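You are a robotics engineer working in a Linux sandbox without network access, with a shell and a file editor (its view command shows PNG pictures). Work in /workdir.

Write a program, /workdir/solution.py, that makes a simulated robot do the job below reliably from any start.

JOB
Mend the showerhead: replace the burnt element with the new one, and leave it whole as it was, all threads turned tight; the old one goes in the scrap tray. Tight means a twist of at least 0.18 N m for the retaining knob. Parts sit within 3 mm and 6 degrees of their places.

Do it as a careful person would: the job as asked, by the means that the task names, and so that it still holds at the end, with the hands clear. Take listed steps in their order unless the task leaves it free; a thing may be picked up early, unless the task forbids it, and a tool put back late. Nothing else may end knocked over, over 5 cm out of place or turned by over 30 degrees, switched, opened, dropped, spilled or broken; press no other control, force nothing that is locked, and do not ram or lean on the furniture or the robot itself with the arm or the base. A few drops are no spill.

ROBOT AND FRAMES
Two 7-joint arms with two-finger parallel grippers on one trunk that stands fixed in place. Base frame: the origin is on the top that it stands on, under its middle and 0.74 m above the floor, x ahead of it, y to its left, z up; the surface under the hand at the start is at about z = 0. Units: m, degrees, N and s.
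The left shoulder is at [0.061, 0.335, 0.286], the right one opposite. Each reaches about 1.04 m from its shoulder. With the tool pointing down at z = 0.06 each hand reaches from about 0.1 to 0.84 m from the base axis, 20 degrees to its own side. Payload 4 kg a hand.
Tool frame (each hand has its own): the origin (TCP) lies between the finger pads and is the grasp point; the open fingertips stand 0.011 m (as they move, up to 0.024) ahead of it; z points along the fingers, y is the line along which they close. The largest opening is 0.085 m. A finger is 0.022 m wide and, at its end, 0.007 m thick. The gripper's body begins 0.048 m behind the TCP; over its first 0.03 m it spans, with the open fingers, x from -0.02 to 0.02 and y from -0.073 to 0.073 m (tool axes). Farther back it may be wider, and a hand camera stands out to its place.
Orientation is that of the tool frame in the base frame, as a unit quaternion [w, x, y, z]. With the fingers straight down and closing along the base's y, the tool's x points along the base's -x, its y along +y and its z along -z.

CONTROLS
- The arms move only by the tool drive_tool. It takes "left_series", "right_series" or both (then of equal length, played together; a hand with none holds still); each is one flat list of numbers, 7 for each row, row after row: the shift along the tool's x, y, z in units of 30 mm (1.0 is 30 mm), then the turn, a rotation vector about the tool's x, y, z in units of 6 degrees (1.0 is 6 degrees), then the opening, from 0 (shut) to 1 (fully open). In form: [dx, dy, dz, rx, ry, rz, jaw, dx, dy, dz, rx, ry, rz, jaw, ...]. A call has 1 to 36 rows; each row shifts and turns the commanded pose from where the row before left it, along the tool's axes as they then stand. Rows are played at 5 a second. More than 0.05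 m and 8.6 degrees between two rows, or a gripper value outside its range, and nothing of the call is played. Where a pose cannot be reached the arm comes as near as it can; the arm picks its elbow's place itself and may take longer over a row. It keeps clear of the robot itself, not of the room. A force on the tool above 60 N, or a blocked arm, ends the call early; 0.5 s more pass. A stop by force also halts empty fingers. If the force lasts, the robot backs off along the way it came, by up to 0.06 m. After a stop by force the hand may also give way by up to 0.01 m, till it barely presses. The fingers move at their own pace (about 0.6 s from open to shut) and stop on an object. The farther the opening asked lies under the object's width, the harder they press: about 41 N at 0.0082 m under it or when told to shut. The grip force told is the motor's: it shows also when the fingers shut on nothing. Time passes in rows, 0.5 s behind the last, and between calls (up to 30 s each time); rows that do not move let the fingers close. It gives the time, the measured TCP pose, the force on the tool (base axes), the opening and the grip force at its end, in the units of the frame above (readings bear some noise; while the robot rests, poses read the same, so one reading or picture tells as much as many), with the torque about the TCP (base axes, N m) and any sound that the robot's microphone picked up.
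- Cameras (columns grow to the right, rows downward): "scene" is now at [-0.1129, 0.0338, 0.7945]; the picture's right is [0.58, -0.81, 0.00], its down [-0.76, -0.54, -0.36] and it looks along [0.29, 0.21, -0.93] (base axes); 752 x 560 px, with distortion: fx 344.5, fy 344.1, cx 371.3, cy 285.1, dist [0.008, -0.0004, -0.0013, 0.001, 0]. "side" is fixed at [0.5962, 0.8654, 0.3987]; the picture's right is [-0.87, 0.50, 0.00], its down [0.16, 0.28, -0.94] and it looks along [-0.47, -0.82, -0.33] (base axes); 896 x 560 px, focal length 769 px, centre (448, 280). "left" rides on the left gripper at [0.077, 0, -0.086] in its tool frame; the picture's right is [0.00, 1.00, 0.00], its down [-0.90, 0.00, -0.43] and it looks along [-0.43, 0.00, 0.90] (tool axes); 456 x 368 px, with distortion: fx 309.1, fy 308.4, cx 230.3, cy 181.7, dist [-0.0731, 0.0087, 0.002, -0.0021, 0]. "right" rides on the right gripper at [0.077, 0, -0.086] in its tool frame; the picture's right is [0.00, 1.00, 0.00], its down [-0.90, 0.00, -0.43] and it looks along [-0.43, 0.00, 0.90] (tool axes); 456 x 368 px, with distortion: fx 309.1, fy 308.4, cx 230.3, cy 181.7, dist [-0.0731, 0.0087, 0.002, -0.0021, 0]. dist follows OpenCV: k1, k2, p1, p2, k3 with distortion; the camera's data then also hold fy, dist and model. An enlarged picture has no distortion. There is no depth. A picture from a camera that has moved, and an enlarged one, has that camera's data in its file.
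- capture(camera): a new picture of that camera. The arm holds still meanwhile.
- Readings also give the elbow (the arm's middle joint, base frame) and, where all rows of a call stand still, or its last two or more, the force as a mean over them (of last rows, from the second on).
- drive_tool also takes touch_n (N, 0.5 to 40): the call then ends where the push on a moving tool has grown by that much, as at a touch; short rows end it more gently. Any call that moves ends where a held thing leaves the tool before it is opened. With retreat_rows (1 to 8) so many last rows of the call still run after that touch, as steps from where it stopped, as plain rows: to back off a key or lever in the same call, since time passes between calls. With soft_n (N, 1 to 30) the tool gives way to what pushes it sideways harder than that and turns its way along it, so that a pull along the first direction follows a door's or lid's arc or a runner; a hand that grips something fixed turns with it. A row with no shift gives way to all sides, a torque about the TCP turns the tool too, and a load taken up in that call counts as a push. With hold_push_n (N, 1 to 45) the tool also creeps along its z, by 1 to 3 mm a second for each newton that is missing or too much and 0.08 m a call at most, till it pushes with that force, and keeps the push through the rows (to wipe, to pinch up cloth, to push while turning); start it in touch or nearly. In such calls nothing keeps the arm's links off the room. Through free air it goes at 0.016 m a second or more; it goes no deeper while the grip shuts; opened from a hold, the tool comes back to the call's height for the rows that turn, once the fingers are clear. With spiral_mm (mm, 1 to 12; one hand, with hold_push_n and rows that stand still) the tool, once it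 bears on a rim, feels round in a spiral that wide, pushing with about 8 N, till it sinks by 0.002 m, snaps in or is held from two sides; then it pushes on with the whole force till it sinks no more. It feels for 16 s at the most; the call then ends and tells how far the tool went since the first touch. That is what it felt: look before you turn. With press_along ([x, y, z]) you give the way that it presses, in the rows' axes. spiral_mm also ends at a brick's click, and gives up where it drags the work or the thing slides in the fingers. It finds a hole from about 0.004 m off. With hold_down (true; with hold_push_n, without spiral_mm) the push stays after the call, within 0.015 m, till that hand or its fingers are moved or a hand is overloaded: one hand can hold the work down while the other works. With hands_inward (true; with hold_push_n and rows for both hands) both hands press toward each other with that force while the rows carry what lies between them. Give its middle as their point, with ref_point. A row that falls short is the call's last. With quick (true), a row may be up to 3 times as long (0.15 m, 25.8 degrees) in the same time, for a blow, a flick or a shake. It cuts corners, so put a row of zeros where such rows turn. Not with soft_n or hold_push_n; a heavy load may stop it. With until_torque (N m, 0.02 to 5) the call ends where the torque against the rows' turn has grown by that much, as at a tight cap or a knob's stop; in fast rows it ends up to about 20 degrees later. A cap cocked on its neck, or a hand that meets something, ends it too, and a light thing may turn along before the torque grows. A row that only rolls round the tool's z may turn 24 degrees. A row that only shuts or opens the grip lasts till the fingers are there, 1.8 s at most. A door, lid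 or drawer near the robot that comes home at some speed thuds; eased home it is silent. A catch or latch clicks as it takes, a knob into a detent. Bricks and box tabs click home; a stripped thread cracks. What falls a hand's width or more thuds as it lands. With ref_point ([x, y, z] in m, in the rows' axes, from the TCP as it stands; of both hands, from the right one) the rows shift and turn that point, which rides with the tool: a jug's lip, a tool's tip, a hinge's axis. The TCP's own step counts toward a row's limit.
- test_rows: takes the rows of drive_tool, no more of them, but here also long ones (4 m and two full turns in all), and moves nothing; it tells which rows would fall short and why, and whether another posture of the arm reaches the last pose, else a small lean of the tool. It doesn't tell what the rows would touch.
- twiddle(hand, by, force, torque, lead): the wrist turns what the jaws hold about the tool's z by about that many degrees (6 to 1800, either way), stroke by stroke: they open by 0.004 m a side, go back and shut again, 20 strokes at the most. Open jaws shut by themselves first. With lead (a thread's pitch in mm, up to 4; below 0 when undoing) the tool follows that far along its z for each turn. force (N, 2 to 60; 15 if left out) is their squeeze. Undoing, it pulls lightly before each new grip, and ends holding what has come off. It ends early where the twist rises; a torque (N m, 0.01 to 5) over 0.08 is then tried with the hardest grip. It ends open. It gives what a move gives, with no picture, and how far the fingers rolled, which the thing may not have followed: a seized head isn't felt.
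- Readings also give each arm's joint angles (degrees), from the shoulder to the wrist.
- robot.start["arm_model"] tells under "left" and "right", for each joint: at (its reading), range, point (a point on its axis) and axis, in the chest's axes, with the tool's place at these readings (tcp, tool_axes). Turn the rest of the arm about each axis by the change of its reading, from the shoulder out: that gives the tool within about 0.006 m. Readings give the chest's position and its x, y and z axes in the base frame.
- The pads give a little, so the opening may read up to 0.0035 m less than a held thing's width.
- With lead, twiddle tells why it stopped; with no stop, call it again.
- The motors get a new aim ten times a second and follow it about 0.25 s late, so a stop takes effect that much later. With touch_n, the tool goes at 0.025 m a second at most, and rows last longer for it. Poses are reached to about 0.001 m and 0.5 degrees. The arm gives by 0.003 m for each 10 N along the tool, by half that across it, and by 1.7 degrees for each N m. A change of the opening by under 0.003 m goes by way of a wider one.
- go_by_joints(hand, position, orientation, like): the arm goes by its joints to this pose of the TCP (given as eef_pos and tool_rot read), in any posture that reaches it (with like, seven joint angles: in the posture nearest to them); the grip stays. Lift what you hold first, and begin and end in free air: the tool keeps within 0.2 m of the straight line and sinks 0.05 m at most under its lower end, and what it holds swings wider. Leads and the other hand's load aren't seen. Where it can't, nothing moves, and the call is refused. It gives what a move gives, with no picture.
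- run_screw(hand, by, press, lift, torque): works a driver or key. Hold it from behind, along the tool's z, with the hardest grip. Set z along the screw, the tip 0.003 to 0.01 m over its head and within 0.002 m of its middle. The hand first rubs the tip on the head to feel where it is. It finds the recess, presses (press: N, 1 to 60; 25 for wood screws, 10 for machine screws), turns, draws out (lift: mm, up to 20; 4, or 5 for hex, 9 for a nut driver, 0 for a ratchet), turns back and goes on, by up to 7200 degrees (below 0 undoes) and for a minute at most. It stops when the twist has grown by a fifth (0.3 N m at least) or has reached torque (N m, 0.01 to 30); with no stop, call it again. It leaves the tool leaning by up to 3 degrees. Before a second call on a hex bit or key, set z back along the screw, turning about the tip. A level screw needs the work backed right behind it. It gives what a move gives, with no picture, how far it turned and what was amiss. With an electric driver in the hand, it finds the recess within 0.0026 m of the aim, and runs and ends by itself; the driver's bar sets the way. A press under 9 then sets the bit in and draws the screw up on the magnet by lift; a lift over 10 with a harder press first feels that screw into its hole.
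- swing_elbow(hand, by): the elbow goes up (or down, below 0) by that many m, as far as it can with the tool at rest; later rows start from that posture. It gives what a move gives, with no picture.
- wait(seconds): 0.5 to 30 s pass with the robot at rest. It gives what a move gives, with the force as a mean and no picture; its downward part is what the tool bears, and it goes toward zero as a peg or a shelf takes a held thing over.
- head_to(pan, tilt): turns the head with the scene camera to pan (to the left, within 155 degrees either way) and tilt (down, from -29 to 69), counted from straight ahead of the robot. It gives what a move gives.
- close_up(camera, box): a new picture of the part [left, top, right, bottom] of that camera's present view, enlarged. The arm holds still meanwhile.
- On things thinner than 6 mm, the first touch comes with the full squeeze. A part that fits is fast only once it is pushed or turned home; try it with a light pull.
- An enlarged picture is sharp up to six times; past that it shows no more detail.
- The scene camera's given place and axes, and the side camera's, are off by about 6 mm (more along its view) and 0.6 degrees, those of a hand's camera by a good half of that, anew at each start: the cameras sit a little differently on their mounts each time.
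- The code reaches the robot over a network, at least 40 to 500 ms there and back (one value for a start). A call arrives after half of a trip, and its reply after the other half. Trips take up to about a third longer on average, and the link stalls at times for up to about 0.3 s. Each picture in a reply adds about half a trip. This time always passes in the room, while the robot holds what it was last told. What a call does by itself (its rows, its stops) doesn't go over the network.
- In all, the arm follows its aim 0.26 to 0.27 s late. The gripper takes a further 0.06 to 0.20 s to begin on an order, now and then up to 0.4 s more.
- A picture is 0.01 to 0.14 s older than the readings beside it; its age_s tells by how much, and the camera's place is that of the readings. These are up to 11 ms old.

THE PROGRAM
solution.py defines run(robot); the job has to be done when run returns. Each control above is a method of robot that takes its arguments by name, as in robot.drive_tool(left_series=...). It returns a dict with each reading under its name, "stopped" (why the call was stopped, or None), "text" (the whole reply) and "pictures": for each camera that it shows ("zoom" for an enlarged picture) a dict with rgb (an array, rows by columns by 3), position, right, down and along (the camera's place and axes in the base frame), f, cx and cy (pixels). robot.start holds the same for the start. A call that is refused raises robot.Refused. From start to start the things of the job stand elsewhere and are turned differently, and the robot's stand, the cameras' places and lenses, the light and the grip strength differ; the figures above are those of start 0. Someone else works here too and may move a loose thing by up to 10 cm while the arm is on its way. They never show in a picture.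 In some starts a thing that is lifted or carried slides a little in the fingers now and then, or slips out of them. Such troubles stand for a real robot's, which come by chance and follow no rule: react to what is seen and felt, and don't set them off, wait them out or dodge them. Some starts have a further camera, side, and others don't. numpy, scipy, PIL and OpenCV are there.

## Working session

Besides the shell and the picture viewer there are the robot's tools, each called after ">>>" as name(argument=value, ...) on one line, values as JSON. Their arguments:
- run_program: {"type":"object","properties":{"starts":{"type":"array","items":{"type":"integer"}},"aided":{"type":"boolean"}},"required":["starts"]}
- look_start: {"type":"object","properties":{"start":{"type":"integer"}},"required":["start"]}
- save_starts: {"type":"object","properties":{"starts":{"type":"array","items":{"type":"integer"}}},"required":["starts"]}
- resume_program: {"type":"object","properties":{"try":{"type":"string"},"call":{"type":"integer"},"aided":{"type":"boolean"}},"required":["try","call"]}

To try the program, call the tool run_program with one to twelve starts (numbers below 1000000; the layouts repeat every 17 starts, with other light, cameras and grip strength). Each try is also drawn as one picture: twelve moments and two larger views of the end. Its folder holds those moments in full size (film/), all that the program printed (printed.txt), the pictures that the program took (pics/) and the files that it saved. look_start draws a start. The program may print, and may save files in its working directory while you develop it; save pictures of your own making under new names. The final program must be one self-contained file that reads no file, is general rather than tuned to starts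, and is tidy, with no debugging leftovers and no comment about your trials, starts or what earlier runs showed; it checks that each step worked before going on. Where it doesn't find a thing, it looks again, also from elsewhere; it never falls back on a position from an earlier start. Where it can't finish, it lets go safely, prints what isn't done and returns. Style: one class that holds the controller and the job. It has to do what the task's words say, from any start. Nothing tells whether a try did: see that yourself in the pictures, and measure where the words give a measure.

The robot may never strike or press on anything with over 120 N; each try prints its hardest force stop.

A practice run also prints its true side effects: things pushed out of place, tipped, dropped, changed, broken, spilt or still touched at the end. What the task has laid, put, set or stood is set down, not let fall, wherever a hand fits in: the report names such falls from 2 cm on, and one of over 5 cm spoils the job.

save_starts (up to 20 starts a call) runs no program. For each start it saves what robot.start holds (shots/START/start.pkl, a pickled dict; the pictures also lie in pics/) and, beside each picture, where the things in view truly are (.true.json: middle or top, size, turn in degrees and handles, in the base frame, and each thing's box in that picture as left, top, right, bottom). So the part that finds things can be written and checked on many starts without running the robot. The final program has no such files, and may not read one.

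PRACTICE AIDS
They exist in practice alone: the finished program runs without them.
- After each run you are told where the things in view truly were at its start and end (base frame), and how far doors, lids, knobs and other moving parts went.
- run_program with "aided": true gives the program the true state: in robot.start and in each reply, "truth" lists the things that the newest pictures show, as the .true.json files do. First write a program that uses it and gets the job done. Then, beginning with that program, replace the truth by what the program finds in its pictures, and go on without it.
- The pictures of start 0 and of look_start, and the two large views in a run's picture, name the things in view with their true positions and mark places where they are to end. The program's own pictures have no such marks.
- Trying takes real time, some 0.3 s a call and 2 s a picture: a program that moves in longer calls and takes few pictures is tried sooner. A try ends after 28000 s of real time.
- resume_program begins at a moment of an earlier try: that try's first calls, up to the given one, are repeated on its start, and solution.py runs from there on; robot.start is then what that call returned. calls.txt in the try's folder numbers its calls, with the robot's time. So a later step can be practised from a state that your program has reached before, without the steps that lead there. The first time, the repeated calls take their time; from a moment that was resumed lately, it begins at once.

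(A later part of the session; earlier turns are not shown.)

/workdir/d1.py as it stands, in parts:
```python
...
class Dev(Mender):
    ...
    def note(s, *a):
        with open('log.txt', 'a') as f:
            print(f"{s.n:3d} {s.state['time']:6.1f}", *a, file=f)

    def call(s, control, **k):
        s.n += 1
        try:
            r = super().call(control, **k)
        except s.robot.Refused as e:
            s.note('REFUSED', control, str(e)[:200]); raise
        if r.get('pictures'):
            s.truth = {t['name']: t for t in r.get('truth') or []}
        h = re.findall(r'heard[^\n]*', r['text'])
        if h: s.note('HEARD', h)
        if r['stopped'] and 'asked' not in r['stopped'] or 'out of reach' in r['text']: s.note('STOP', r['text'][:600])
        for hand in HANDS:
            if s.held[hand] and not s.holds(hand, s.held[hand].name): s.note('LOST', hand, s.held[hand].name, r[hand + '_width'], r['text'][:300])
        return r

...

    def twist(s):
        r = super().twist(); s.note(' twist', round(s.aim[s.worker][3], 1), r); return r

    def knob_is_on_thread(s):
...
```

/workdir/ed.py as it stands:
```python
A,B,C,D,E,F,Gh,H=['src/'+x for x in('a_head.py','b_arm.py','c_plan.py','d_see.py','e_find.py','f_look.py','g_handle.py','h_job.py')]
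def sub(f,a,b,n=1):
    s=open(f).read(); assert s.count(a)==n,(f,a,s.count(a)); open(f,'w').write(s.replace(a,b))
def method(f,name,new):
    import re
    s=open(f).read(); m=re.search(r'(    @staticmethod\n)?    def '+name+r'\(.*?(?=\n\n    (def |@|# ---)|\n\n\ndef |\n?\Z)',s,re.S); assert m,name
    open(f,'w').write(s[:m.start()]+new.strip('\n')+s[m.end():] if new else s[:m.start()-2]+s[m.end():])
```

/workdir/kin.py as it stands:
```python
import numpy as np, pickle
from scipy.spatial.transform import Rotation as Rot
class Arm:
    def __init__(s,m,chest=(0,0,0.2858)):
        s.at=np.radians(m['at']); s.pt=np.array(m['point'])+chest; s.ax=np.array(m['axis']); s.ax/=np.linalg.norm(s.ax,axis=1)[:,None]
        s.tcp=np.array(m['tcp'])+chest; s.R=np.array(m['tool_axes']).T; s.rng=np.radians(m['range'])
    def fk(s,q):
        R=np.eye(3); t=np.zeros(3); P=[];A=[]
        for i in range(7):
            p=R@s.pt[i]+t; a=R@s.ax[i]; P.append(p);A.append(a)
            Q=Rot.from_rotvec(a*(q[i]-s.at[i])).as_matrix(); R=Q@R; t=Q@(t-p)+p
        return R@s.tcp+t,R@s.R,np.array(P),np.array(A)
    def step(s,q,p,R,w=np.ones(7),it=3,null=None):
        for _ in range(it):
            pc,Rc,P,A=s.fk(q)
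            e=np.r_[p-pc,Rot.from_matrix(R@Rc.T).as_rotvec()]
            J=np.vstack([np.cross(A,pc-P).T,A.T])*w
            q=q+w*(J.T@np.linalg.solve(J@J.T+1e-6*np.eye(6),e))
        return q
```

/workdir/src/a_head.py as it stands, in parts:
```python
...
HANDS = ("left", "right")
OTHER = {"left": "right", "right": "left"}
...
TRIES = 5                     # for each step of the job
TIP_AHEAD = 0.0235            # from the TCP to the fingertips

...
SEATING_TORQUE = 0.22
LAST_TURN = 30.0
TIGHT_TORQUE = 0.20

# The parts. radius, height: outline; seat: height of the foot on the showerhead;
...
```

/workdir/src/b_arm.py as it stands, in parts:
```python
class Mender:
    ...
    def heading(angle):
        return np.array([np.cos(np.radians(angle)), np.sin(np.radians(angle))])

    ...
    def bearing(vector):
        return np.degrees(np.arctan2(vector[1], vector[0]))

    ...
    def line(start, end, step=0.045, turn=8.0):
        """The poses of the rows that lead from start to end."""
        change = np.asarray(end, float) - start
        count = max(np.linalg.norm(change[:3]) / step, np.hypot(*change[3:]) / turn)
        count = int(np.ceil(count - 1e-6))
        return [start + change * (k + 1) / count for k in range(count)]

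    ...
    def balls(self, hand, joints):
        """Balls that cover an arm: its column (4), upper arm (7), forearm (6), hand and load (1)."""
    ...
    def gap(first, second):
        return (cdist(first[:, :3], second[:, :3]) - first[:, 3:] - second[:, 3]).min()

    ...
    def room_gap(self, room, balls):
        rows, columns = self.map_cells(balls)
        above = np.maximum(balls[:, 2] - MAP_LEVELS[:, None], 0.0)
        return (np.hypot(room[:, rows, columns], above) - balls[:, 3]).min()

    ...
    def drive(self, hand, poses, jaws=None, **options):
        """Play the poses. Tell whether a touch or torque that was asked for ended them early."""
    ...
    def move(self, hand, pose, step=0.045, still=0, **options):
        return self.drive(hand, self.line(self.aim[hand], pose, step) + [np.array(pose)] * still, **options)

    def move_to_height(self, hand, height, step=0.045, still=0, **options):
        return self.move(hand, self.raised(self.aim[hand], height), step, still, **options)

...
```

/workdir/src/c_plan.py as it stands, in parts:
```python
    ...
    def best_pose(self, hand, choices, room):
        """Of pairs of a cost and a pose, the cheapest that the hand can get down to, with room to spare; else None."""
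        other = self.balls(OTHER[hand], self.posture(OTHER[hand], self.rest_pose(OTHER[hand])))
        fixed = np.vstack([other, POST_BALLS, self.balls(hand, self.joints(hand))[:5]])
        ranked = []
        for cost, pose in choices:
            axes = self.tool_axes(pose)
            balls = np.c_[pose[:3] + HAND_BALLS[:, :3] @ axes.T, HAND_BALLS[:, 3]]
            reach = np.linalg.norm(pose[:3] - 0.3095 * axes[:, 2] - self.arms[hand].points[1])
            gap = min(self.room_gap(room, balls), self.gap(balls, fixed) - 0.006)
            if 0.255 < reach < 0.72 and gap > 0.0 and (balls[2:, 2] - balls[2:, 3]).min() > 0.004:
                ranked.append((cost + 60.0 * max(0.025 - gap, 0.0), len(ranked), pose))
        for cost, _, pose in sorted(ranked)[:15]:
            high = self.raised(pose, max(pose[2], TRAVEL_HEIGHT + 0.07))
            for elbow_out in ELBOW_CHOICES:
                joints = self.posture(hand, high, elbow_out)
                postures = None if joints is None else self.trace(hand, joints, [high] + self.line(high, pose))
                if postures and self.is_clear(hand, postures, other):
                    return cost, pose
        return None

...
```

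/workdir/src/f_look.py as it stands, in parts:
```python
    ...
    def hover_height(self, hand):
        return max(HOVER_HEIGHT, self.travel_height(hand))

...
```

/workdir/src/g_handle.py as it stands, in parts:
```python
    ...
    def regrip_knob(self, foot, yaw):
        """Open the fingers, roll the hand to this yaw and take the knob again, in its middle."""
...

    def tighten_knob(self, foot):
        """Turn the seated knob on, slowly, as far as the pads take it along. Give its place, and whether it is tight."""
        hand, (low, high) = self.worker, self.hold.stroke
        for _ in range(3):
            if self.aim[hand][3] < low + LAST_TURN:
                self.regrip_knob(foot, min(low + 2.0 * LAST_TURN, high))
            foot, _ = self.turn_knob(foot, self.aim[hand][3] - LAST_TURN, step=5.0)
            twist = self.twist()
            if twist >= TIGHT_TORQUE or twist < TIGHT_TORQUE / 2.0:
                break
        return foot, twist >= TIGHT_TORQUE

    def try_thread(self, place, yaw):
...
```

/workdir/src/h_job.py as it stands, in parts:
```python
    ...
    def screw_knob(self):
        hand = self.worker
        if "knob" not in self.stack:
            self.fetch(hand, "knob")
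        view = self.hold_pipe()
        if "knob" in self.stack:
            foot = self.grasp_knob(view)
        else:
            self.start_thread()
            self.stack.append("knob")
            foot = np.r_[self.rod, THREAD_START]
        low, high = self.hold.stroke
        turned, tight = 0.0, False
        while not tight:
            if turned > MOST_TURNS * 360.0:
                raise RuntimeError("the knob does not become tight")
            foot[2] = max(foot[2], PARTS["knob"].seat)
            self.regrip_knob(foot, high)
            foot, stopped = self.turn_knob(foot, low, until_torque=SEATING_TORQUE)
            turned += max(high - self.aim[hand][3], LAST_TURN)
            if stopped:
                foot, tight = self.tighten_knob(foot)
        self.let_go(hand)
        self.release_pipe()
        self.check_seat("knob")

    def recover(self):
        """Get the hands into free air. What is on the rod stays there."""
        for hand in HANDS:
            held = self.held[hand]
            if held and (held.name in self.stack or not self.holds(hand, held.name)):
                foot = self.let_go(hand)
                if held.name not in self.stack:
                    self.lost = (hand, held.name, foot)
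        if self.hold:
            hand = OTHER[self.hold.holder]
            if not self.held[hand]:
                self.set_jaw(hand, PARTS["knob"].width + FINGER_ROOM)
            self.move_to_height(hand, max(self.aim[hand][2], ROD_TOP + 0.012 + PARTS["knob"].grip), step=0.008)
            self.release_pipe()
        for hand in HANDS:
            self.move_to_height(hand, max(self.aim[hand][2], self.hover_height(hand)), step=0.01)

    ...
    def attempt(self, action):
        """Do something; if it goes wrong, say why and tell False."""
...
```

```bash
cd /workdir && cat e15.py; cat sim.py; ls runs | tail -30; cat runs/021_*/log.txt | grep -v "^ *[0-9]* *[0-9.]*  see" | tail -60
```

```text
np.set_printoptions(precision=2)
class Exp(Dev):
    def kyaw(s):
        h = s.worker; s.close_up(h, s.seat('knob') + .01 * UP, .04); t = s.truth.get('retaining knob'); b = s.truth.get('spray rose')
        y = t['yaw'] - b['yaw'] if t and b else np.nan
        return -s.wrap(y)

    def roll(s, by, step):
        h = s.worker; a = s.aim[h]
        s.drive(h, s.line(a, a - [0, 0, 0, by, 0], turn=step)); return s.state[h + '_ft_torque'][2]

    def torque_test(s):
        h = s.worker; foot = s.grasp_knob(s.hold_pipe()); low, high = s.hold.stroke; s.note('K initial', s.kyaw())
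        for v in (1, 2, 3, 4, 2, 3):
            s.regrip_knob(foot, low); s.turn_knob(foot, low + 60)
            s.regrip_knob(foot, high); _, st = s.turn_knob(foot, low, until_torque=.22); a = s.kyaw()
            if s.aim[h][3] < low + 48: s.regrip_knob(foot, low + 60)
            if v == 1: s.turn_knob(foot, s.aim[h][3] - 30, step=5.); r = [s.state[h + '_ft_torque'][2]]
            if v == 2: r = [s.roll(30, 5.)]
            if v == 3: r = [s.roll(12, 4.) for _ in range(4)]
            if v == 4: r = [s.roll(36, 12.)]
            r += ['w', s.call('wait', seconds=.5)[h + '_ft_torque'][2]]
            b = s.kyaw(); s.set_jaw(h, .047); s.held[h] = None
            s.note('K variant', v, st, a, b, s.kyaw(), r, s.state[h + '_gripper_force'])

    def probe(s):
        rng = np.random.default_rng(int(abs(s.robot.start['left_eef_pos'][0]) * 1e4)); out = []
        for hand in HANDS:
            s.go_to_rest(OTHER[hand])
            start = np.array([.33, .0, .25, s.facing_out(hand, [.33, 0.]), 0.])
            s.travel_by_joints(hand, start, start, [0.])
            for k in range(60):
                target = [s.arms[OTHER[hand]].base, s.arms[OTHER[hand]].base, np.array([-.03, 0.]), s.arms[hand].base][k % 4]
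                way = s.heading(s.bearing(start[:2] - target) + rng.uniform(-45, 45))
                z = rng.choice([.03, .06, .1, .15, .2, .25]); yaw = s.facing_out(hand, target + .15 * way) + rng.uniform(-150, 150); tilt = rng.choice([0., 0., 0., 20., -20.])
                a = np.r_[target + .25 * way, z, yaw, tilt]; b = np.r_[target + .06 * way, z, yaw, tilt]
                poses = [start + (a - start) * f for f in (.25, .5, .75, 1.)] + [a + (b - a) * (i + 1) / 32 for i in range(32)]
                try: r = s.call('test_rows', **{hand + '_series': s.series(hand, poses, [.55] * 36)})
                except s.robot.Refused: continue
                out.append((hand, s.joints(hand), s.joints(OTHER[hand]), start, poses, r['text']))
            s.go_to_rest(hand)
        pickle.dump((out, s.arms), open('probes.pkl', 'wb'))


def run(robot):
    s = Exp(robot)
    try:
        s.survey(); s.probe(); s.choose_worker(); s.torque_test()
        print('done')
    except Exception:
        s.note('CRASH', traceback.format_exc()); print('CRASH', traceback.format_exc()[-200:])
# dev: whole flow on a kinematic world with stubbed vision
from dev_vis import *
from dev_truth import truth,paint
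from mock import Mock
import sys,time
PARTS=G['PARTS']; UP=G['UP']
class World(Mock):
    def setup(s,rod,pipe,el):
        s.rod=rod; s.pipe=pipe; s.part={n:np.r_[rod,p.seat] for n,p in PARTS.items()}; s.part['new element']=np.array(el); s.hold={'left':None,'right':None}; s.turns=0; s.on=True; s.yaw={}
    def row(s,h,row,kw):
        m=s.m; o=G['OTHER'][h]; g=m.robot_gap(m.balls(h,s.q[h]),m.balls(o,s.q[o]))
        if g<s.gap[0]: s.gap=(round(g,4),h,round(s.t))
        p,R=s.cmd[h]; yaw=np.degrees(np.arctan2(R[1,1],R[0,1])); d=(yaw-s.yaw.get(h,yaw)+180)%360-180; s.yaw[h]=yaw; s.F[h]=np.zeros(3); s.T[h]=np.zeros(3)
        H=s.hold[h]
        if row[6]>0: s.w[h]=row[6]*.085; s.hold[h]=None; return
        if H is None:
            s.w[h]=0
            for n,f in s.part.items():
                if np.linalg.norm(p-f-PARTS[n].grip*UP)<.011 and PARTS[n].width>s.w[h]: s.hold[h]=(n,R.T@(f-p)); s.w[h]=PARTS[n].width
            if abs(np.linalg.norm(p[:2]-s.rod)-.085)<.005 and p[2]<.035: s.w[h]=.0246
            return
        n,o=H; f=p+R@o; over=np.linalg.norm(f[:2]-s.rod)<.003; stop=None
        if n=='knob' and over and (s.on or f[2]<.1242):
            if s.on or d<0:
                s.turns+=d/360; s.on=s.turns<6.1
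            else: s.turns=6.11
            z=.116+.00125*max(s.turns,0) if s.on else .1237
            if s.on and f[2]>z+.001: s.F[h][2]=-7
            if s.turns<0:
                s.T[h][2]=-s.turns*360*.02
                if 'until_torque' in kw: stop='torque, as asked'
            if 'touch_n' in kw and (not s.on or f[2]>z+.002): stop='touch, as asked'; s.cmd[h]=(p+(z-f[2])*UP,R)
            f[2]=z
        else:
            z=PARTS[n].seat if over and n!='knob' else .004+.016*np.hypot(R[2,0],R[2,1]) if n=='burnt element' else 0
            if f[2]<z-.0005 and 'touch_n' in kw: stop='touch, as asked'; s.cmd[h]=(p+(z-f[2])*UP,R); f[2]=z
        s.part[n]=f; return stop
    def wait(s,seconds): s.t+=seconds+.3; return s.reply()
class Stub(G['Mender']):
    def make_view(s,hand,picture): return NS(hand=hand)
    def learn_table_colour(s,*a): pass
    def add_to_map(s,v): pass
    def find_showerhead(s,v): return (1,s.robot.rod,s.robot.pipe)
    def find_loose(s,v,n): return NS(foot=s.robot.part[n].copy(),score=1,points=50)
    def find_scrap_tray(s,v): return s.TR
    def survey(s):
        super().survey(); s.__dict__.update(s.MAP)
    def foot_on_rod(s,v,n): return s.robot.part[n].copy()
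    def confirm(s,v,n,foot,reach,rises=None):
        f=np.r_[s.robot.rod,0] if n=='body' else s.robot.part[n]
        return NS(foot=f.copy(),score=.9,points=80) if np.linalg.norm((f-foot)[:2])<reach else None
    def fit_pipe(s,v,rod): return s.robot.pipe,.5
    def fit_held(s,h): return True
    def is_bare(s,*a): return True
    def shows_scrap(s,v): return True
    def fit_mount(s,h,views,n,foot): s.log.append(f'cal{h[0]}{len(views)}'); return np.zeros(6)
    def go_by_joints(s,*a): s.J+=1; return super().go_by_joints(*a)
    def do_step(s,a):
        t=s.robot.t; s.J=0; r=super().do_step(a); s.log.append(f'{s.robot.t-t:.0f}'+'j'*s.J); return r
def one(n,show=False):
    w=World(n%17); m=Stub(w); m.log=[]; w.m=m; w.gap=(1,)
    if os.path.exists(f'v/map{n}.pkl'): M=pickle.load(open(f'v/map{n}.pkl','rb'))
    else:
        T=truth(n); k=mender(); paint(k,T,G); P=k.map_points(); t=T['scrap tray']; o=P-t['centre'][:2]
        tr=(abs(o@k.heading(t['yaw']))<t['size'][0]/2)&(abs(o@k.heading(t['yaw']+90))<t['size'][1]/2)
        op=np.zeros_like(k.open_at); op[:]=(k.ground==0)&(P[...,0]>0)&(abs(P[...,1])<.45)&(k.showerhead_distance()[0]>.08)
        for a in k.arms.values(): op&=np.linalg.norm(P-a.base,axis=-1)>.07
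        M=dict(rod=k.rod,pipe=k.pipe,loose=k.loose,tray=tr,ground=k.ground,open_at=op)
    m.MAP=M; m.TR=M['tray']; w.setup(M['rod'].copy(),M['pipe'],M['loose']['new element'].copy())
    places={}; park=m.park
    def p(h,taker):
        nm=m.held[h].name; park(h,taker); places[nm+str(len(places))]=(m.loose[nm].copy(),nm)
    m.park=p
    t0=time.time(); print(n,end=' '); m.mend(); print('   ',m.worker,round(w.t),'s',w.calls,'calls',round(time.time()-t0),'cpu',w.gap,*m.log)
    H=m.ground; im=cv2.applyColorMap(np.uint8(np.sqrt(H/.27)*255),cv2.COLORMAP_TURBO); im[m.open_at[0]&(H==0)]=(255,255,255); im=cv2.resize(im,None,fx=2,fy=2)
    px=lambda q:tuple(int(x) for x in ((q[:2]-G['MAP_CORNER'])/.0025)[::-1])
    cv2.circle(im,px(m.rod),22,(0,0,255),2); cv2.line(im,px(m.rod),px(m.rod+.28*m.heading(m.pipe)),(0,0,255),2)
    for f,nm in places.values(): cv2.circle(im,px(f),int(PARTS[nm].radius/.0025),(255,0,0),-1)
    return np.ascontiguousarray(im[::-1,::-1])
if __name__=='__main__':
    from sheet import sheet
    ns=[int(a) for a in sys.argv[1:]] or list(range(17))
    sheet([one(n) for n in ns],'v/a.png',4,480,labels=ns)
018_start30
018_start31
018_start32
018_start33
018_start34
018_start35
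018_start36
018_start37
018_start38
018_start39
018_start40
019_start41
019_start42
019_start43
019_start44
019_start45
019_start46
019_start47
019_start48
019_start49
019_start50
019_start51
019_start56
020_start49
021_start41
021_start43
021_start44
021_start46
021_start47
021_start49
192  184.3  turn 131 191 116.2 False [0.7, 2.6, 1.6] [-0.01, 0.01, 0.0] 0.0317
194  191.5  turn 371 342 115.9 True [-0.5, 0.6, -0.7] [0.12, -0.05, -0.17] 0.0317
199  196.6 LOST right knob 0.0473 time: 196.6
left_eef_pos: [0.221, 0.1212, 0.0285]
left_tool_rot: [0.047, 0.939, 0.147, -0.307]
left_force: [-0.8, 0.3, 0.1]
left_mean force: [-1.42, 0.19, 0.56]
left_ft_torque: [-0.03, 0.04, -0.07]
left_width: 0.0248
left_gripper_force: 43.7
left_joint angles: [20.7, 45.1, -5.1, 121.8, -29.2, 44.9, 
200  196.6 K variant 2 True 6.0 25.0 25.0 [0.61, 'w', 0.33] 0.0
202  204.8  turn 131 191 116.2 False [-0.8, 1.2, 0.4] [-0.02, 0.04, 0.0] 0.0312
204  212.3  turn 371 342 115.9 True [-1.1, -0.3, -0.4] [-0.08, 0.03, -0.16] 0.0312
212  220.8 LOST right knob 0.0472 time: 220.8
left_eef_pos: [0.2213, 0.1207, 0.0286]
left_tool_rot: [0.046, 0.94, 0.145, -0.306]
left_force: [-1.0, 1.8, -0.1]
left_mean force: [-0.13, 1.25, 0.15]
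left_ft_torque: [0.03, -0.09, -0.1]
left_width: 0.0248
left_gripper_force: 44.1
left_joint angles: [21.1, 45.0, -5.0, 121.8, -29.0, 44.9, 
213  220.8 K variant 3 True 6.0 25.0 25.0 [0.27, 0.54, 0.42, 0.3, 'w', 0.21] 0.0
215  228.6  turn 131 191 116.2 False [0.9, 2.2, 1.1] [0.05, 0.02, 0.05] 0.0315
217  235.9  turn 371 343 115.9 True [-2.1, 0.1, 0.1] [-0.04, 0.04, -0.21] 0.0315
222  240.6 LOST right knob 0.0465 time: 240.6
left_eef_pos: [0.2218, 0.1203, 0.0283]
left_tool_rot: [0.046, 0.939, 0.145, -0.307]
left_force: [-1.3, 1.3, 0.9]
left_mean force: [-1.24, 0.24, 0.61]
left_ft_torque: [0.06, 0.0, -0.03]
left_width: 0.0248
left_gripper_force: 44.3
left_joint angles: [21.0, 45.2, -5.0, 121.5, -29.0, 45.2, -
223  240.6 K variant 4 True 5.0 25.0 25.0 [0.4, 'w', 0.28] 0.0
225  249.4  turn 131 191 116.2 False [-1.3, 0.1, -2.7] [-0.03, 0.06, -0.01] 0.0311
227  257.6  turn 371 339 115.9 True [0.6, -0.8, 0.6] [-0.01, 0.16, -0.17] 0.0311
232  262.9 LOST right knob 0.0475 time: 262.9
left_eef_pos: [0.2222, 0.1199, 0.0284]
left_tool_rot: [0.045, 0.94, 0.142, -0.307]
left_force: [-1.1, 0.6, 0.2]
left_mean force: [-1.21, -0.51, 0.87]
left_ft_torque: [-0.01, 0.07, -0.07]
left_width: 0.0248
left_gripper_force: 43.8
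left_joint angles: [21.2, 45.3, -5.0, 121.2, -28.7, 45.5,
233  262.9 K variant 2 True 6.0 26.0 25.0 [0.54, 'w', 0.27] 0.1
235  271.6  turn 131 191 116.2 False [1.2, 1.6, -1.7] [-0.04, -0.06, 0.02] 0.0316
237  279.8  turn 371 342 115.9 True [-0.1, -0.9, 1.3] [0.01, -0.01, -0.19] 0.0316
245  288.4 LOST right knob 0.0475 time: 288.4
left_eef_pos: [0.222, 0.1195, 0.0283]
left_tool_rot: [0.043, 0.94, 0.139, -0.308]
left_force: [-0.5, 1.0, 0.6]
left_mean force: [-1.02, 0.57, 0.36]
left_ft_torque: [0.02, 0.01, -0.1]
left_width: 0.0248
left_gripper_force: 43.5
left_joint angles: [21.5, 45.2, -4.9, 121.1, -28.5, 45.6, -16
246  288.4 K variant 3 True 5.0 26.0 25.0 [0.31, 0.55, 0.47, 0.24, 'w', 0.06] 0.1
```

```bash
cd /workdir && cat mock.py; cat t25.py
```

```text
# dev: kinematic stand-in for the robot (no pictures, no contact)
import numpy as np,pickle
from kin import Arm
from scipy.spatial.transform import Rotation as Rot
class Refused(Exception): pass
class Mock:
    Refused=Refused
    def __init__(s,n):
        s.start=pickle.load(open(f'/workdir/shots/{n}/start.pkl','rb')); st=s.start; s.t=0; s.calls=0
        s.arm={h:Arm(st['arm_model'][h],st['chest position']) for h in('left','right')}
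        s.q={h:np.radians(st[h+'_joint angles']) for h in s.arm}; s.cmd={h:s.arm[h].fk(s.q[h])[:2] for h in s.arm}; s.w={h:.085 for h in s.arm}
        s.cam={h:(s.cmd[h][1].T@(np.array(st['pictures'][h]['position'])-s.cmd[h][0]),s.cmd[h][1].T@np.c_[st['pictures'][h]['right'],st['pictures'][h]['down'],st['pictures'][h]['along']]) for h in s.arm}
        s.F={h:np.zeros(3) for h in s.arm}; s.T={h:np.zeros(3) for h in s.arm}
    def reply(s,stopped=None,text=''):
        s.calls+=1; r=dict(stopped=stopped,text=text,time=s.t,pictures={})
        for h in s.arm:
            p,R=s.arm[h].fk(s.q[h])[:2]; q=Rot.from_matrix(R).as_quat()
            r.update({h+'_eef_pos':p.round(4).tolist(),h+'_tool_rot':[q[3],*q[:3]],h+'_width':s.w[h],h+'_joint angles':np.degrees(s.q[h]).tolist(),h+'_force':s.F[h].tolist(),h+'_ft_torque':s.T[h].tolist(),h+'_gripper_force':0})
        return r
    def row(s,h,row,kw): s.w[h]=row[6]*.085
    def drive_tool(s,left_series=None,right_series=None,**kw):
        for h,ser in(('left',left_series),('right',right_series)):
            if ser is None: continue
            rows=np.array(ser).reshape(-1,7); assert 1<=len(rows)<=36,len(rows)
            for r in rows:
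                d,a=np.linalg.norm(r[:3])*.03,np.linalg.norm(r[3:6])*6
                assert d<=.05 and 0<=r[6]<=1,r
                assert a<=8.6 or (a<=24 and d<6e-5 and np.hypot(r[3],r[4])<1e-3),r
            s.t+=.6
            for k,r in enumerate(rows):
                p,R=s.cmd[h]; s.cmd[h]=(p+R@r[:3]*.03,R@Rot.from_rotvec(np.radians(r[3:6]*6)).as_matrix())
                s.t+=max(.2,np.linalg.norm(r[:3])*.03/.025 if 'touch_n' in kw else 0)
                stop=s.row(h,r,kw)
                s.q[h]=s.arm[h].step(s.q[h],*s.cmd[h])
                lo,hi=s.arm[h].rng.T; assert np.all((s.q[h]>lo)&(s.q[h]<hi)),(h,np.degrees(s.q[h]))
                if stop: return s.reply(stop)
        return s.reply()
    def test_rows(s,**kw): return s.reply(text='every row is in reach')
    def go_by_joints(s,hand,position,orientation,like):
        R=Rot.from_quat([*orientation[1:],orientation[0]]).as_matrix(); q=s.arm[hand].step(np.radians(like),np.array(position),R)
        assert abs(q-np.radians(like)).max()<.02
        s.t+=.6+np.degrees(abs(q-s.q[hand]).max())/20; s.q[hand]=q; s.cmd[hand]=(np.array(position),R); return s.reply()
    def pic(s,h):
        p,R=s.cmd[h]; d=dict(s.start['pictures'][h]); A=R@s.cam[h][1]; d.update(position=p+R@s.cam[h][0],right=A[:,0],down=A[:,1],along=A[:,2]); s.t+=.15; return d
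    def capture(s,camera): r=s.reply(); r['pictures']={camera:s.pic(camera)}; return r
    def close_up(s,camera,box):
        assert 0<=box[0]<box[2]<=456 and 0<=box[1]<box[3]<=368,box
        r=s.reply(); r['pictures']={'zoom':s.pic(camera)}; return r
import re,sys,glob
for f in sorted(glob.glob(f'runs/{sys.argv[1]}_start*/log.txt')):
    out=[]; g=None
    for l in open(f):
        m=re.match(r' *\d+ +([\d.]+)  grasp \w+ ([a-z ]+) \[.*?\] \[(.*?)\]',l)
        if m: g=(float(m[1]),m[2],[float(x) for x in m[3].split()])
        m=re.match(r' *\d+ +([\d.]+)  held ([a-z ]+) \[(.*?)\] (\S+)(?: err \[(.*?)\])?',l)
        if m:
            v=[float(x) for x in m[3].split()]; e=[float(x) for x in m[5].split()] if m[5] else [0,0,0]
            out.append(f"{m[2][:2]}:{v[2]-g[2][2]+e[2]:+.0f}"+(f"/t{m[4]}" if abs(float(m[4]))>1 else ''))
        if 'LOST' in l or 'NOSEE' in l or 'NOHELD' in l or 'NOT' in l or 'TROUBLE' in l: out.append('<'+' '.join(l.split()[2:4])+'>')
    print(f[5:16],*out)
```

```bash
cd /workdir && cat > p1.py <<'EOF'
from ed import *
# 1. tightening
method(Gh,'twist','')
method(Gh,'tighten_knob','''
    def tighten_knob(self, foot):
        """Turn the seated knob on, slowly, as far as the pads take it along. Tell whether its twist is that of a tight one."""
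        hand, (low, high) = self.worker, self.hold.stroke
        if self.aim[hand][3] < low + 3.0 * LAST_TURN:
            self.regrip_knob(foot, min(low + 5.0 * LAST_TURN, high))
        twists = []
        for _ in range(3):
            self.drive(hand, self.line(self.aim[hand], self.aim[hand] - [0.0, 0.0, 0.0, LAST_TURN, 0.0], turn=4.0))
            twists.append(self.state[hand + "_ft_torque"][2])
        return np.median(twists) >= TIGHT_TORQUE
''')
sub(A,'''LAST_TURN = 30.0
TIGHT_TORQUE = 0.20
''','''LAST_TURN = 12.0              # the knob is tightened by three such turns
TIGHT_TORQUE = 0.22
''')
sub(H,'''            turned += max(high - self.aim[hand][3], LAST_TURN)
            if stopped:
                foot, tight = self.tighten_knob(foot)
''','''            tight = stopped and self.tighten_knob(foot)
            turned += max(high - self.aim[hand][3], 3.0 * LAST_TURN)
''')
# 2. self collision
sub(C,'''            gap = min(self.room_gap(room, balls), self.gap(balls, fixed) - 0.006)
''','''            gap = min(self.room_gap(room, balls), self.gap(balls, fixed) - 0.006)
''')
sub('d1.py','''    def twist(s):
        r = super().twist(); s.note(' twist', round(s.aim[s.worker][3], 1), r); return r
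''','''    def tighten_knob(s, foot):
        s.tw = []; r = super().tighten_knob(foot); s.note(' twist', round(s.aim[s.worker][3], 1), s.tw[-3:], r); return r
''')
sub('d1.py','''        if r.get('pictures'):''','''        if hasattr(s, 'tw'): s.tw.append(r.get(s.worker + '_ft_torque', [0] * 3)[2])
        if r.get('pictures'):''')
EOF
python p1.py; sed -n 1,60p t24.py; grep -n "STOP\|TROUBLE" runs/019_start49/log.txt | head; grep -n -B6 -A12 "STOP" runs/019_start49/log.txt | sed -n 1,60p | cut -c1-220
```

```text
from dev_vis import *
from scipy.spatial.distance import cdist
from scipy import optimize
import collections
m=mender(); rows=[r for r in pickle.load(open('v/probes.pkl','rb')) if r[0] and 'meet' in r[0]]
D=[]
for r in rows:
    m.arms=r[8]; h=r[1]; pts,_,tcp,tool=m.chain(h,r[6]); b=m.balls(h,r[6]); o=m.balls(G['OTHER'][h],r[7])
    D.append((r[0][-5:],tcp,tool,b,o,r))
c=collections.defaultdict(list)
for w,tcp,tool,b,o,r in D:
    k=int(np.argmin([x[0] for x in r[3:6]])); c[w,('own','post','other')[k],r[3+k][1]+(16,4,4)[k],r[3+k][2]].append(r[3+k][0])
for k in sorted(c): print(k,len(c[k]),np.round([min(c[k]),np.median(c[k]),max(c[k])],3))
import matplotlib; matplotlib.use('Agg')
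79:175  390.4 STOP time: 390.4
97:175  390.4 TROUBLE the right arm was stopped: out of reach
98:176  391.5 STOP time: 391.5
116:176  391.5 TROUBLE the right arm was stopped: out of reach
117:177  392.5 STOP time: 392.5
135:177  392.5 TROUBLE the right arm was stopped: out of reach
136:178  393.4 STOP time: 393.4
154:178  393.4 TROUBLE the right arm was stopped: out of reach
155:179  394.4 STOP time: 394.4
173:179  394.4 TROUBLE the right arm was stopped: out of reach
73-154  355.4 HEARD ['heard: pop']
74-165  375.4  lower [ 240.3 -119.9   58. ] [194.4   0. ] 0.1 [0.7, -1.1, -0.4]
75-166  376.7  letgo burnt element [ 239.9 -119.8    4.1]
76-168  378.6 STEP 6 put on the new element right
77-170  381.8  see new element [139.6 234.3   0.3] moved [-5.9  4.4 -1.7] 0.93 78 err [0.6 0.3 0.3]
78-173  387.4  grasp right new element [241.3   0. ] [ 0.2  0.  54.4] 0.0311 [0.0, 0.3, 0.5]
79:175  390.4 STOP time: 390.4
80-left_eef_pos: [0.34, 0.5601, 0.3]
81-left_tool_rot: [0.0, 0.94, 0.342, -0.001]
82-left_force: [0.3, 0.4, 0.5]
83-left_ft_torque: [0.01, 0.02, 0.02]
84-left_width: 0.0511
85-left_gripper_force: 0.1
86-left_joint angles: [-36.9, 8.5, 3.0, 98.6, -0.4, 73.0, 0.0]
87-left_elbow: [0.1066, 0.3728, 0.7038]
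88-right_eef_pos: [0.1417, 0.2318, 0.185]
89-right_tool_rot: [-0.002, 0.86, 0.51, -0.001]
90-right_force: [0.2, 0.8, 0.1]
91-right_ft_torque: [0.0, 0.02, -0.01]
92-right_width: 0.0311
93-right_gripper_force: 43.5
94-right_joint angles: [80.5, 40.6, -2.0, 70.2, 1.1, 69.2, -21.0]
95-right_elbow: [0.1113, -0.0627, 0.606]
96-right hand ou
97-175  390.4 TROUBLE the right arm was stopped: out of reach
98:176  391.5 STOP time: 391.5
99-left_eef_pos: [0.34, 0.5601, 0.3]
100-left_tool_rot: [0.0, 0.94, 0.342, -0.001]
101-left_force: [-0.7, 0.2, -0.7]
102-left_ft_torque: [0.01, 0.0, -0.01]
103-left_width: 0.0511
104-left_gripper_force: 0.1
105-left_joint angles: [-36.9, 8.5, 3.0, 98.6, -0.4, 73.0, 0.0]
106-left_elbow: [0.1066, 0.3728, 0.7038]
107-right_eef_pos: [0.142, 0.2316, 0.1853]
108-right_tool_rot: [-0.002, 0.86, 0.51, -0.001]
109-right_force: [1.0, 0.3, -0.3]
110-right_ft_torque: [0.0, -0.01, -0.01]
111-right_width: 0.0311
112-right_gripper_force: 43.7
113-right_joint angles: [80.4, 40.5, -2.0, 70.2, 1.1, 69.2, -21.0]
114-right_elbow: [0.1099, -0.0596, 0.6056]
115-right ha
116-176  391.5 TROUBLE the right arm was stopped: out of reach
117:177  392.5 STOP time: 392.5
118-left_eef_pos: [0.34, 0.5601, 0.3]
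119-left_tool_rot: [0.0, 0.94, 0.342, -0.001]
120-left_force: [0.5, 0.2, 0.7]
121-left_ft_torque: [0.02, 0.03, -0.01]
122-left_width: 0.0511
123-left_gripper_force: 0.0
124-left_joint angles: [-36.9, 8.5, 3.0, 98.6, -0.4, 73.0, 0.0]
125-left_elbow: [0.1066, 0.3728, 0.7038]
126-right_eef_pos: [0.142, 0.2316, 0.1853]
127-right_tool_rot: [-0.002, 0.86, 0.51, -0.001]
128-right_force: [-0.2, -0.4, -0.8]
129-right_ft_torque: [-0.03, -0.02, 0.0]
130-right_width: 0.0311
131-right_gripper_force: 43.9
132-right_joint angles: [80.4, 40.5, -2.0, 70.2, 1.1, 69.2, -21.0]
```

```bash
cd /workdir && cat > p2.py <<'EOF'
from ed import *
sub(C,'''            gap = min(self.room_gap(room, balls), self.gap(balls, fixed) - 0.006)
''','''            beside = np.linalg.norm(balls[2:, :2] - self.arms[OTHER[hand]].base, axis=1) - balls[2:, 3]
            gap = min(self.room_gap(room, balls), self.gap(balls, fixed) - 0.006, beside.min() - SHOULDER_ROOM)
''')
sub(A,'''TIP_AHEAD = 0.0235 ''','''SHOULDER_ROOM = 0.086         # a hand that goes up or down keeps this far from the other arm's column
TIP_AHEAD = 0.0235 ''')
sub(H,'''        for hand in HANDS:
            self.move_to_height(hand, max(self.aim[hand][2], self.hover_height(hand)), step=0.01)
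''','''        for hand in HANDS:
            self.rise(hand)
''')
sub(H,'''    def recover(self):''','''    def rise(self, hand):
        """Take a hand up to where it hovers. If the other arm is in its way, it steps aside."""
        height = max(self.aim[hand][2], self.hover_height(hand))
        if not self.attempt(partial(self.move_to_height, hand, height, step=0.01)) and "out of reach" in self.state["text"]:
            away = self.heading(self.bearing(self.aim[hand][:2] - self.arms[OTHER[hand]].base))
            self.move(hand, self.aim[hand] + np.r_[0.03 * away, 0.0, 0.0, 0.0], step=0.01)
            self.move_to_height(hand, height, step=0.01)

    def recover(self):''')
EOF
python p2.py; cat dev_vis.py | head -20; (python sim.py $(seq 17 28) > s1.txt 2>&1 &) ; python sim.py $(seq 29 40) > s2.txt 2>&1; sleep 20; cat s1.txt s2.txt
```

```text
import pickle,json,numpy as np,cv2,glob,os
from types import SimpleNamespace as NS
from scipy.spatial.transform import Rotation as Rot
np.set_printoptions(precision=4,suppress=True,linewidth=170,legacy='1.25')
def source(): return ''.join(open(f).read() for f in sorted(glob.glob('/workdir/src/*.py')))
G={}; exec(compile(source(),'src','exec'),G)
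ST=pickle.load(open('/workdir/shots/3/start.pkl','rb'))
def mender(st=ST): return G['Mender'](NS(start=st))
def tool_from(p):
    A=np.c_[p['right'],p['down'],p['along']]; c,s=np.cos(np.radians(25.6)),np.sin(np.radians(25.6))
    L=np.array([[0,1,0],[-c,0,-s],[-s,0,c]]).T
    R=A@L.T; return np.array(p['position'])-R@[.077,0,-.086],R
def getview(m,f,width=.06,hand=None):
    p=json.load(open(f.replace('.png','.json'))); p['rgb']=cv2.imread(f)[:,:,::-1]
    hand=hand or('left' if 'left' in os.path.basename(f) else 'right')
    t,R=tool_from(p); q=Rot.from_matrix(R).as_quat()
    m.state[hand+'_eef_pos']=t; m.state[hand+'_tool_rot']=[q[3],*q[:3]]; m.state[hand+'_width']=width
    return m.make_view(hand,p)
def draw(m,v,items,scale=1):
    im=np.ascontiguousarray(v.rgb[:,:,::-1]).astype(np.uint8); im=cv2.resize(im,None,fx=scale,fy=scale,interpolation=cv2.INTER_CUBIC)
17 The showerhead is mended.
    right 643 s 350 calls 21 cpu (0.0025, 'right', 215) 34jjj calr4 198jjj 17 17 18 46jjj call4 66jj 22 20 20 176jjj
18 The showerhead is mended.
    right 529 s 272 calls 14 cpu (0.0325, 'right', 265) 34jjj calr4 161jjj 16 16 17 44jjj 24 21 19 19 152jjj
19 The showerhead is mended.
    right 534 s 273 calls 17 cpu (0.0313, 'right', 266) 35jjj calr4 161jjj 16 16 18 44jjj 24 22 19 19 153jjj
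20 The showerhead is mended.
    right 525 s 270 calls 17 cpu (0.0323, 'right', 263) 34jjj calr4 159jjj 17 16 18 41jjj 22 21 20 20 148jjj
21 The showerhead is mended.
    right 552 s 277 calls 15 cpu (0.0164, 'right', 521) 35jjj calr4 163jjj 16 15 21j 54jjj 23 24j 19 19 157jjj
22 The showerhead is mended.
    right 589 s 313 calls 17 cpu (0.0021, 'right', 183) 34jjj calr4 167jjj 16 17 18 45jjj call4 65jj 20 20 20 158jjj
23 The showerhead is mended.
    left 559 s 285 calls 21 cpu (0.02, 'left', 307) 33jjj call4 168jjjj 16 16 18 46jjj 39 23 19 20 152jjj
24 The showerhead is mended.
    right 538 s 274 calls 14 cpu (0.0376, 'right', 267) 34jjj calr4 161jjj 16 16 18 48jjjj 23 21 20 19 155jjj
25 The showerhead is mended.
    right 544 s 277 calls 13 cpu (0.0273, 'right', 515) 35jjj calr4 161jjj 16 16 17 51jjjj 30j 20 20 20 151jjj
26 The showerhead is mended.
    right 533 s 270 calls 11 cpu (0.0152, 'right', 346) 35jjj calr4 161jjj 17 17 18 44jjj 22 21 20 20 150jjj
27 The showerhead is mended.
    right 526 s 272 calls 14 cpu (0.0374, 'right', 263) 34jjj calr4 160jjj 16 16 17 44jjj 23 20 19 20 151jjj
28 The showerhead is mended.
    right 548 s 275 calls 12 cpu (0.0272, 'right', 515) 34jjj calr4 169jjj 16 17 18 45jjj 23 20 20 20 160jjj
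29 The showerhead is mended.
    left 534 s 272 calls 15 cpu (0.0306, 'left', 270) 35jjj call4 165jjjj 16 16 18 43jjj 22 22 19 20 149jjj
30 The showerhead is mended.
    right 544 s 283 calls 26 cpu (0.0241, 'right', 297) 34jjj calr4 159jjj 17 16 17 42jjj 43 21 19 20 149jjj
31 The showerhead is mended.
    right 553 s 277 calls 20 cpu (0.0273, 'right', 523) 35jjj calr4 161jjj 16 17 22j 51jjj 24 25j 21 19 154jjj
32 The showerhead is mended.
    right 541 s 280 calls 16 cpu (0.028, 'right', 290) 34jjj calr4 160jjj 17 16 18 42jjj 38 22 18 20 149jjj
33 The showerhead is mended.
    right 543 s 283 calls 18 cpu (0.0054, 'right', 46) 34jjj calr4 161jjj 17 16 17 44jjj 38 21 18 20 151jjj
34 The showerhead is mended.
    right 643 s 353 calls 19 cpu (0.0017, 'right', 215) 34jjj calr4 199jjj 16 16 18 47jjj call4 66jj 21 20 20 179jjj
35 The showerhead is mended.
    right 531 s 272 calls 14 cpu (0.0259, 'right', 300) 34jjj calr4 161jjj 16 16 18 44jjj 24 21 19 19 152jjj
36 The showerhead is mended.
    right 533 s 273 calls 14 cpu (0.0303, 'right', 266) 35jjj calr4 161jjj 16 16 18 45jjj 24 21 20 19 152jjj
37 The showerhead is mended.
    right 525 s 270 calls 17 cpu (0.0325, 'right', 265) 34jjj calr4 159jjj 17 16 18 42jjj 22 21 20 20 148jjj
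38 The showerhead is mended.
    left 537 s 275 calls 14 cpu (0.0272, 'left', 76) 35jjj call4 168jjjj 16 15 17 45jjj 23 21 18 19 153jjj
39 The showerhead is mended.
    right 588 s 313 calls 13 cpu (0.0034, 'right', 183) 34jjj calr4 167jjj 16 17 18 45jjj call4 65jj 21 20 20 157jjj
40 The showerhead is mended.
    left 557 s 285 calls 18 cpu (0.0127, 'left', 306) 33jjj call4 168jjjj 16 16 17 45jjj 43 20 18 20 152jjj
```

```bash
cd /workdir && cat src/*.py > solution.py && python -m pyflakes solution.py 2>/dev/null; python -c "import solution" && cp solution.py final_v1.py
```

```text
(no output)
```

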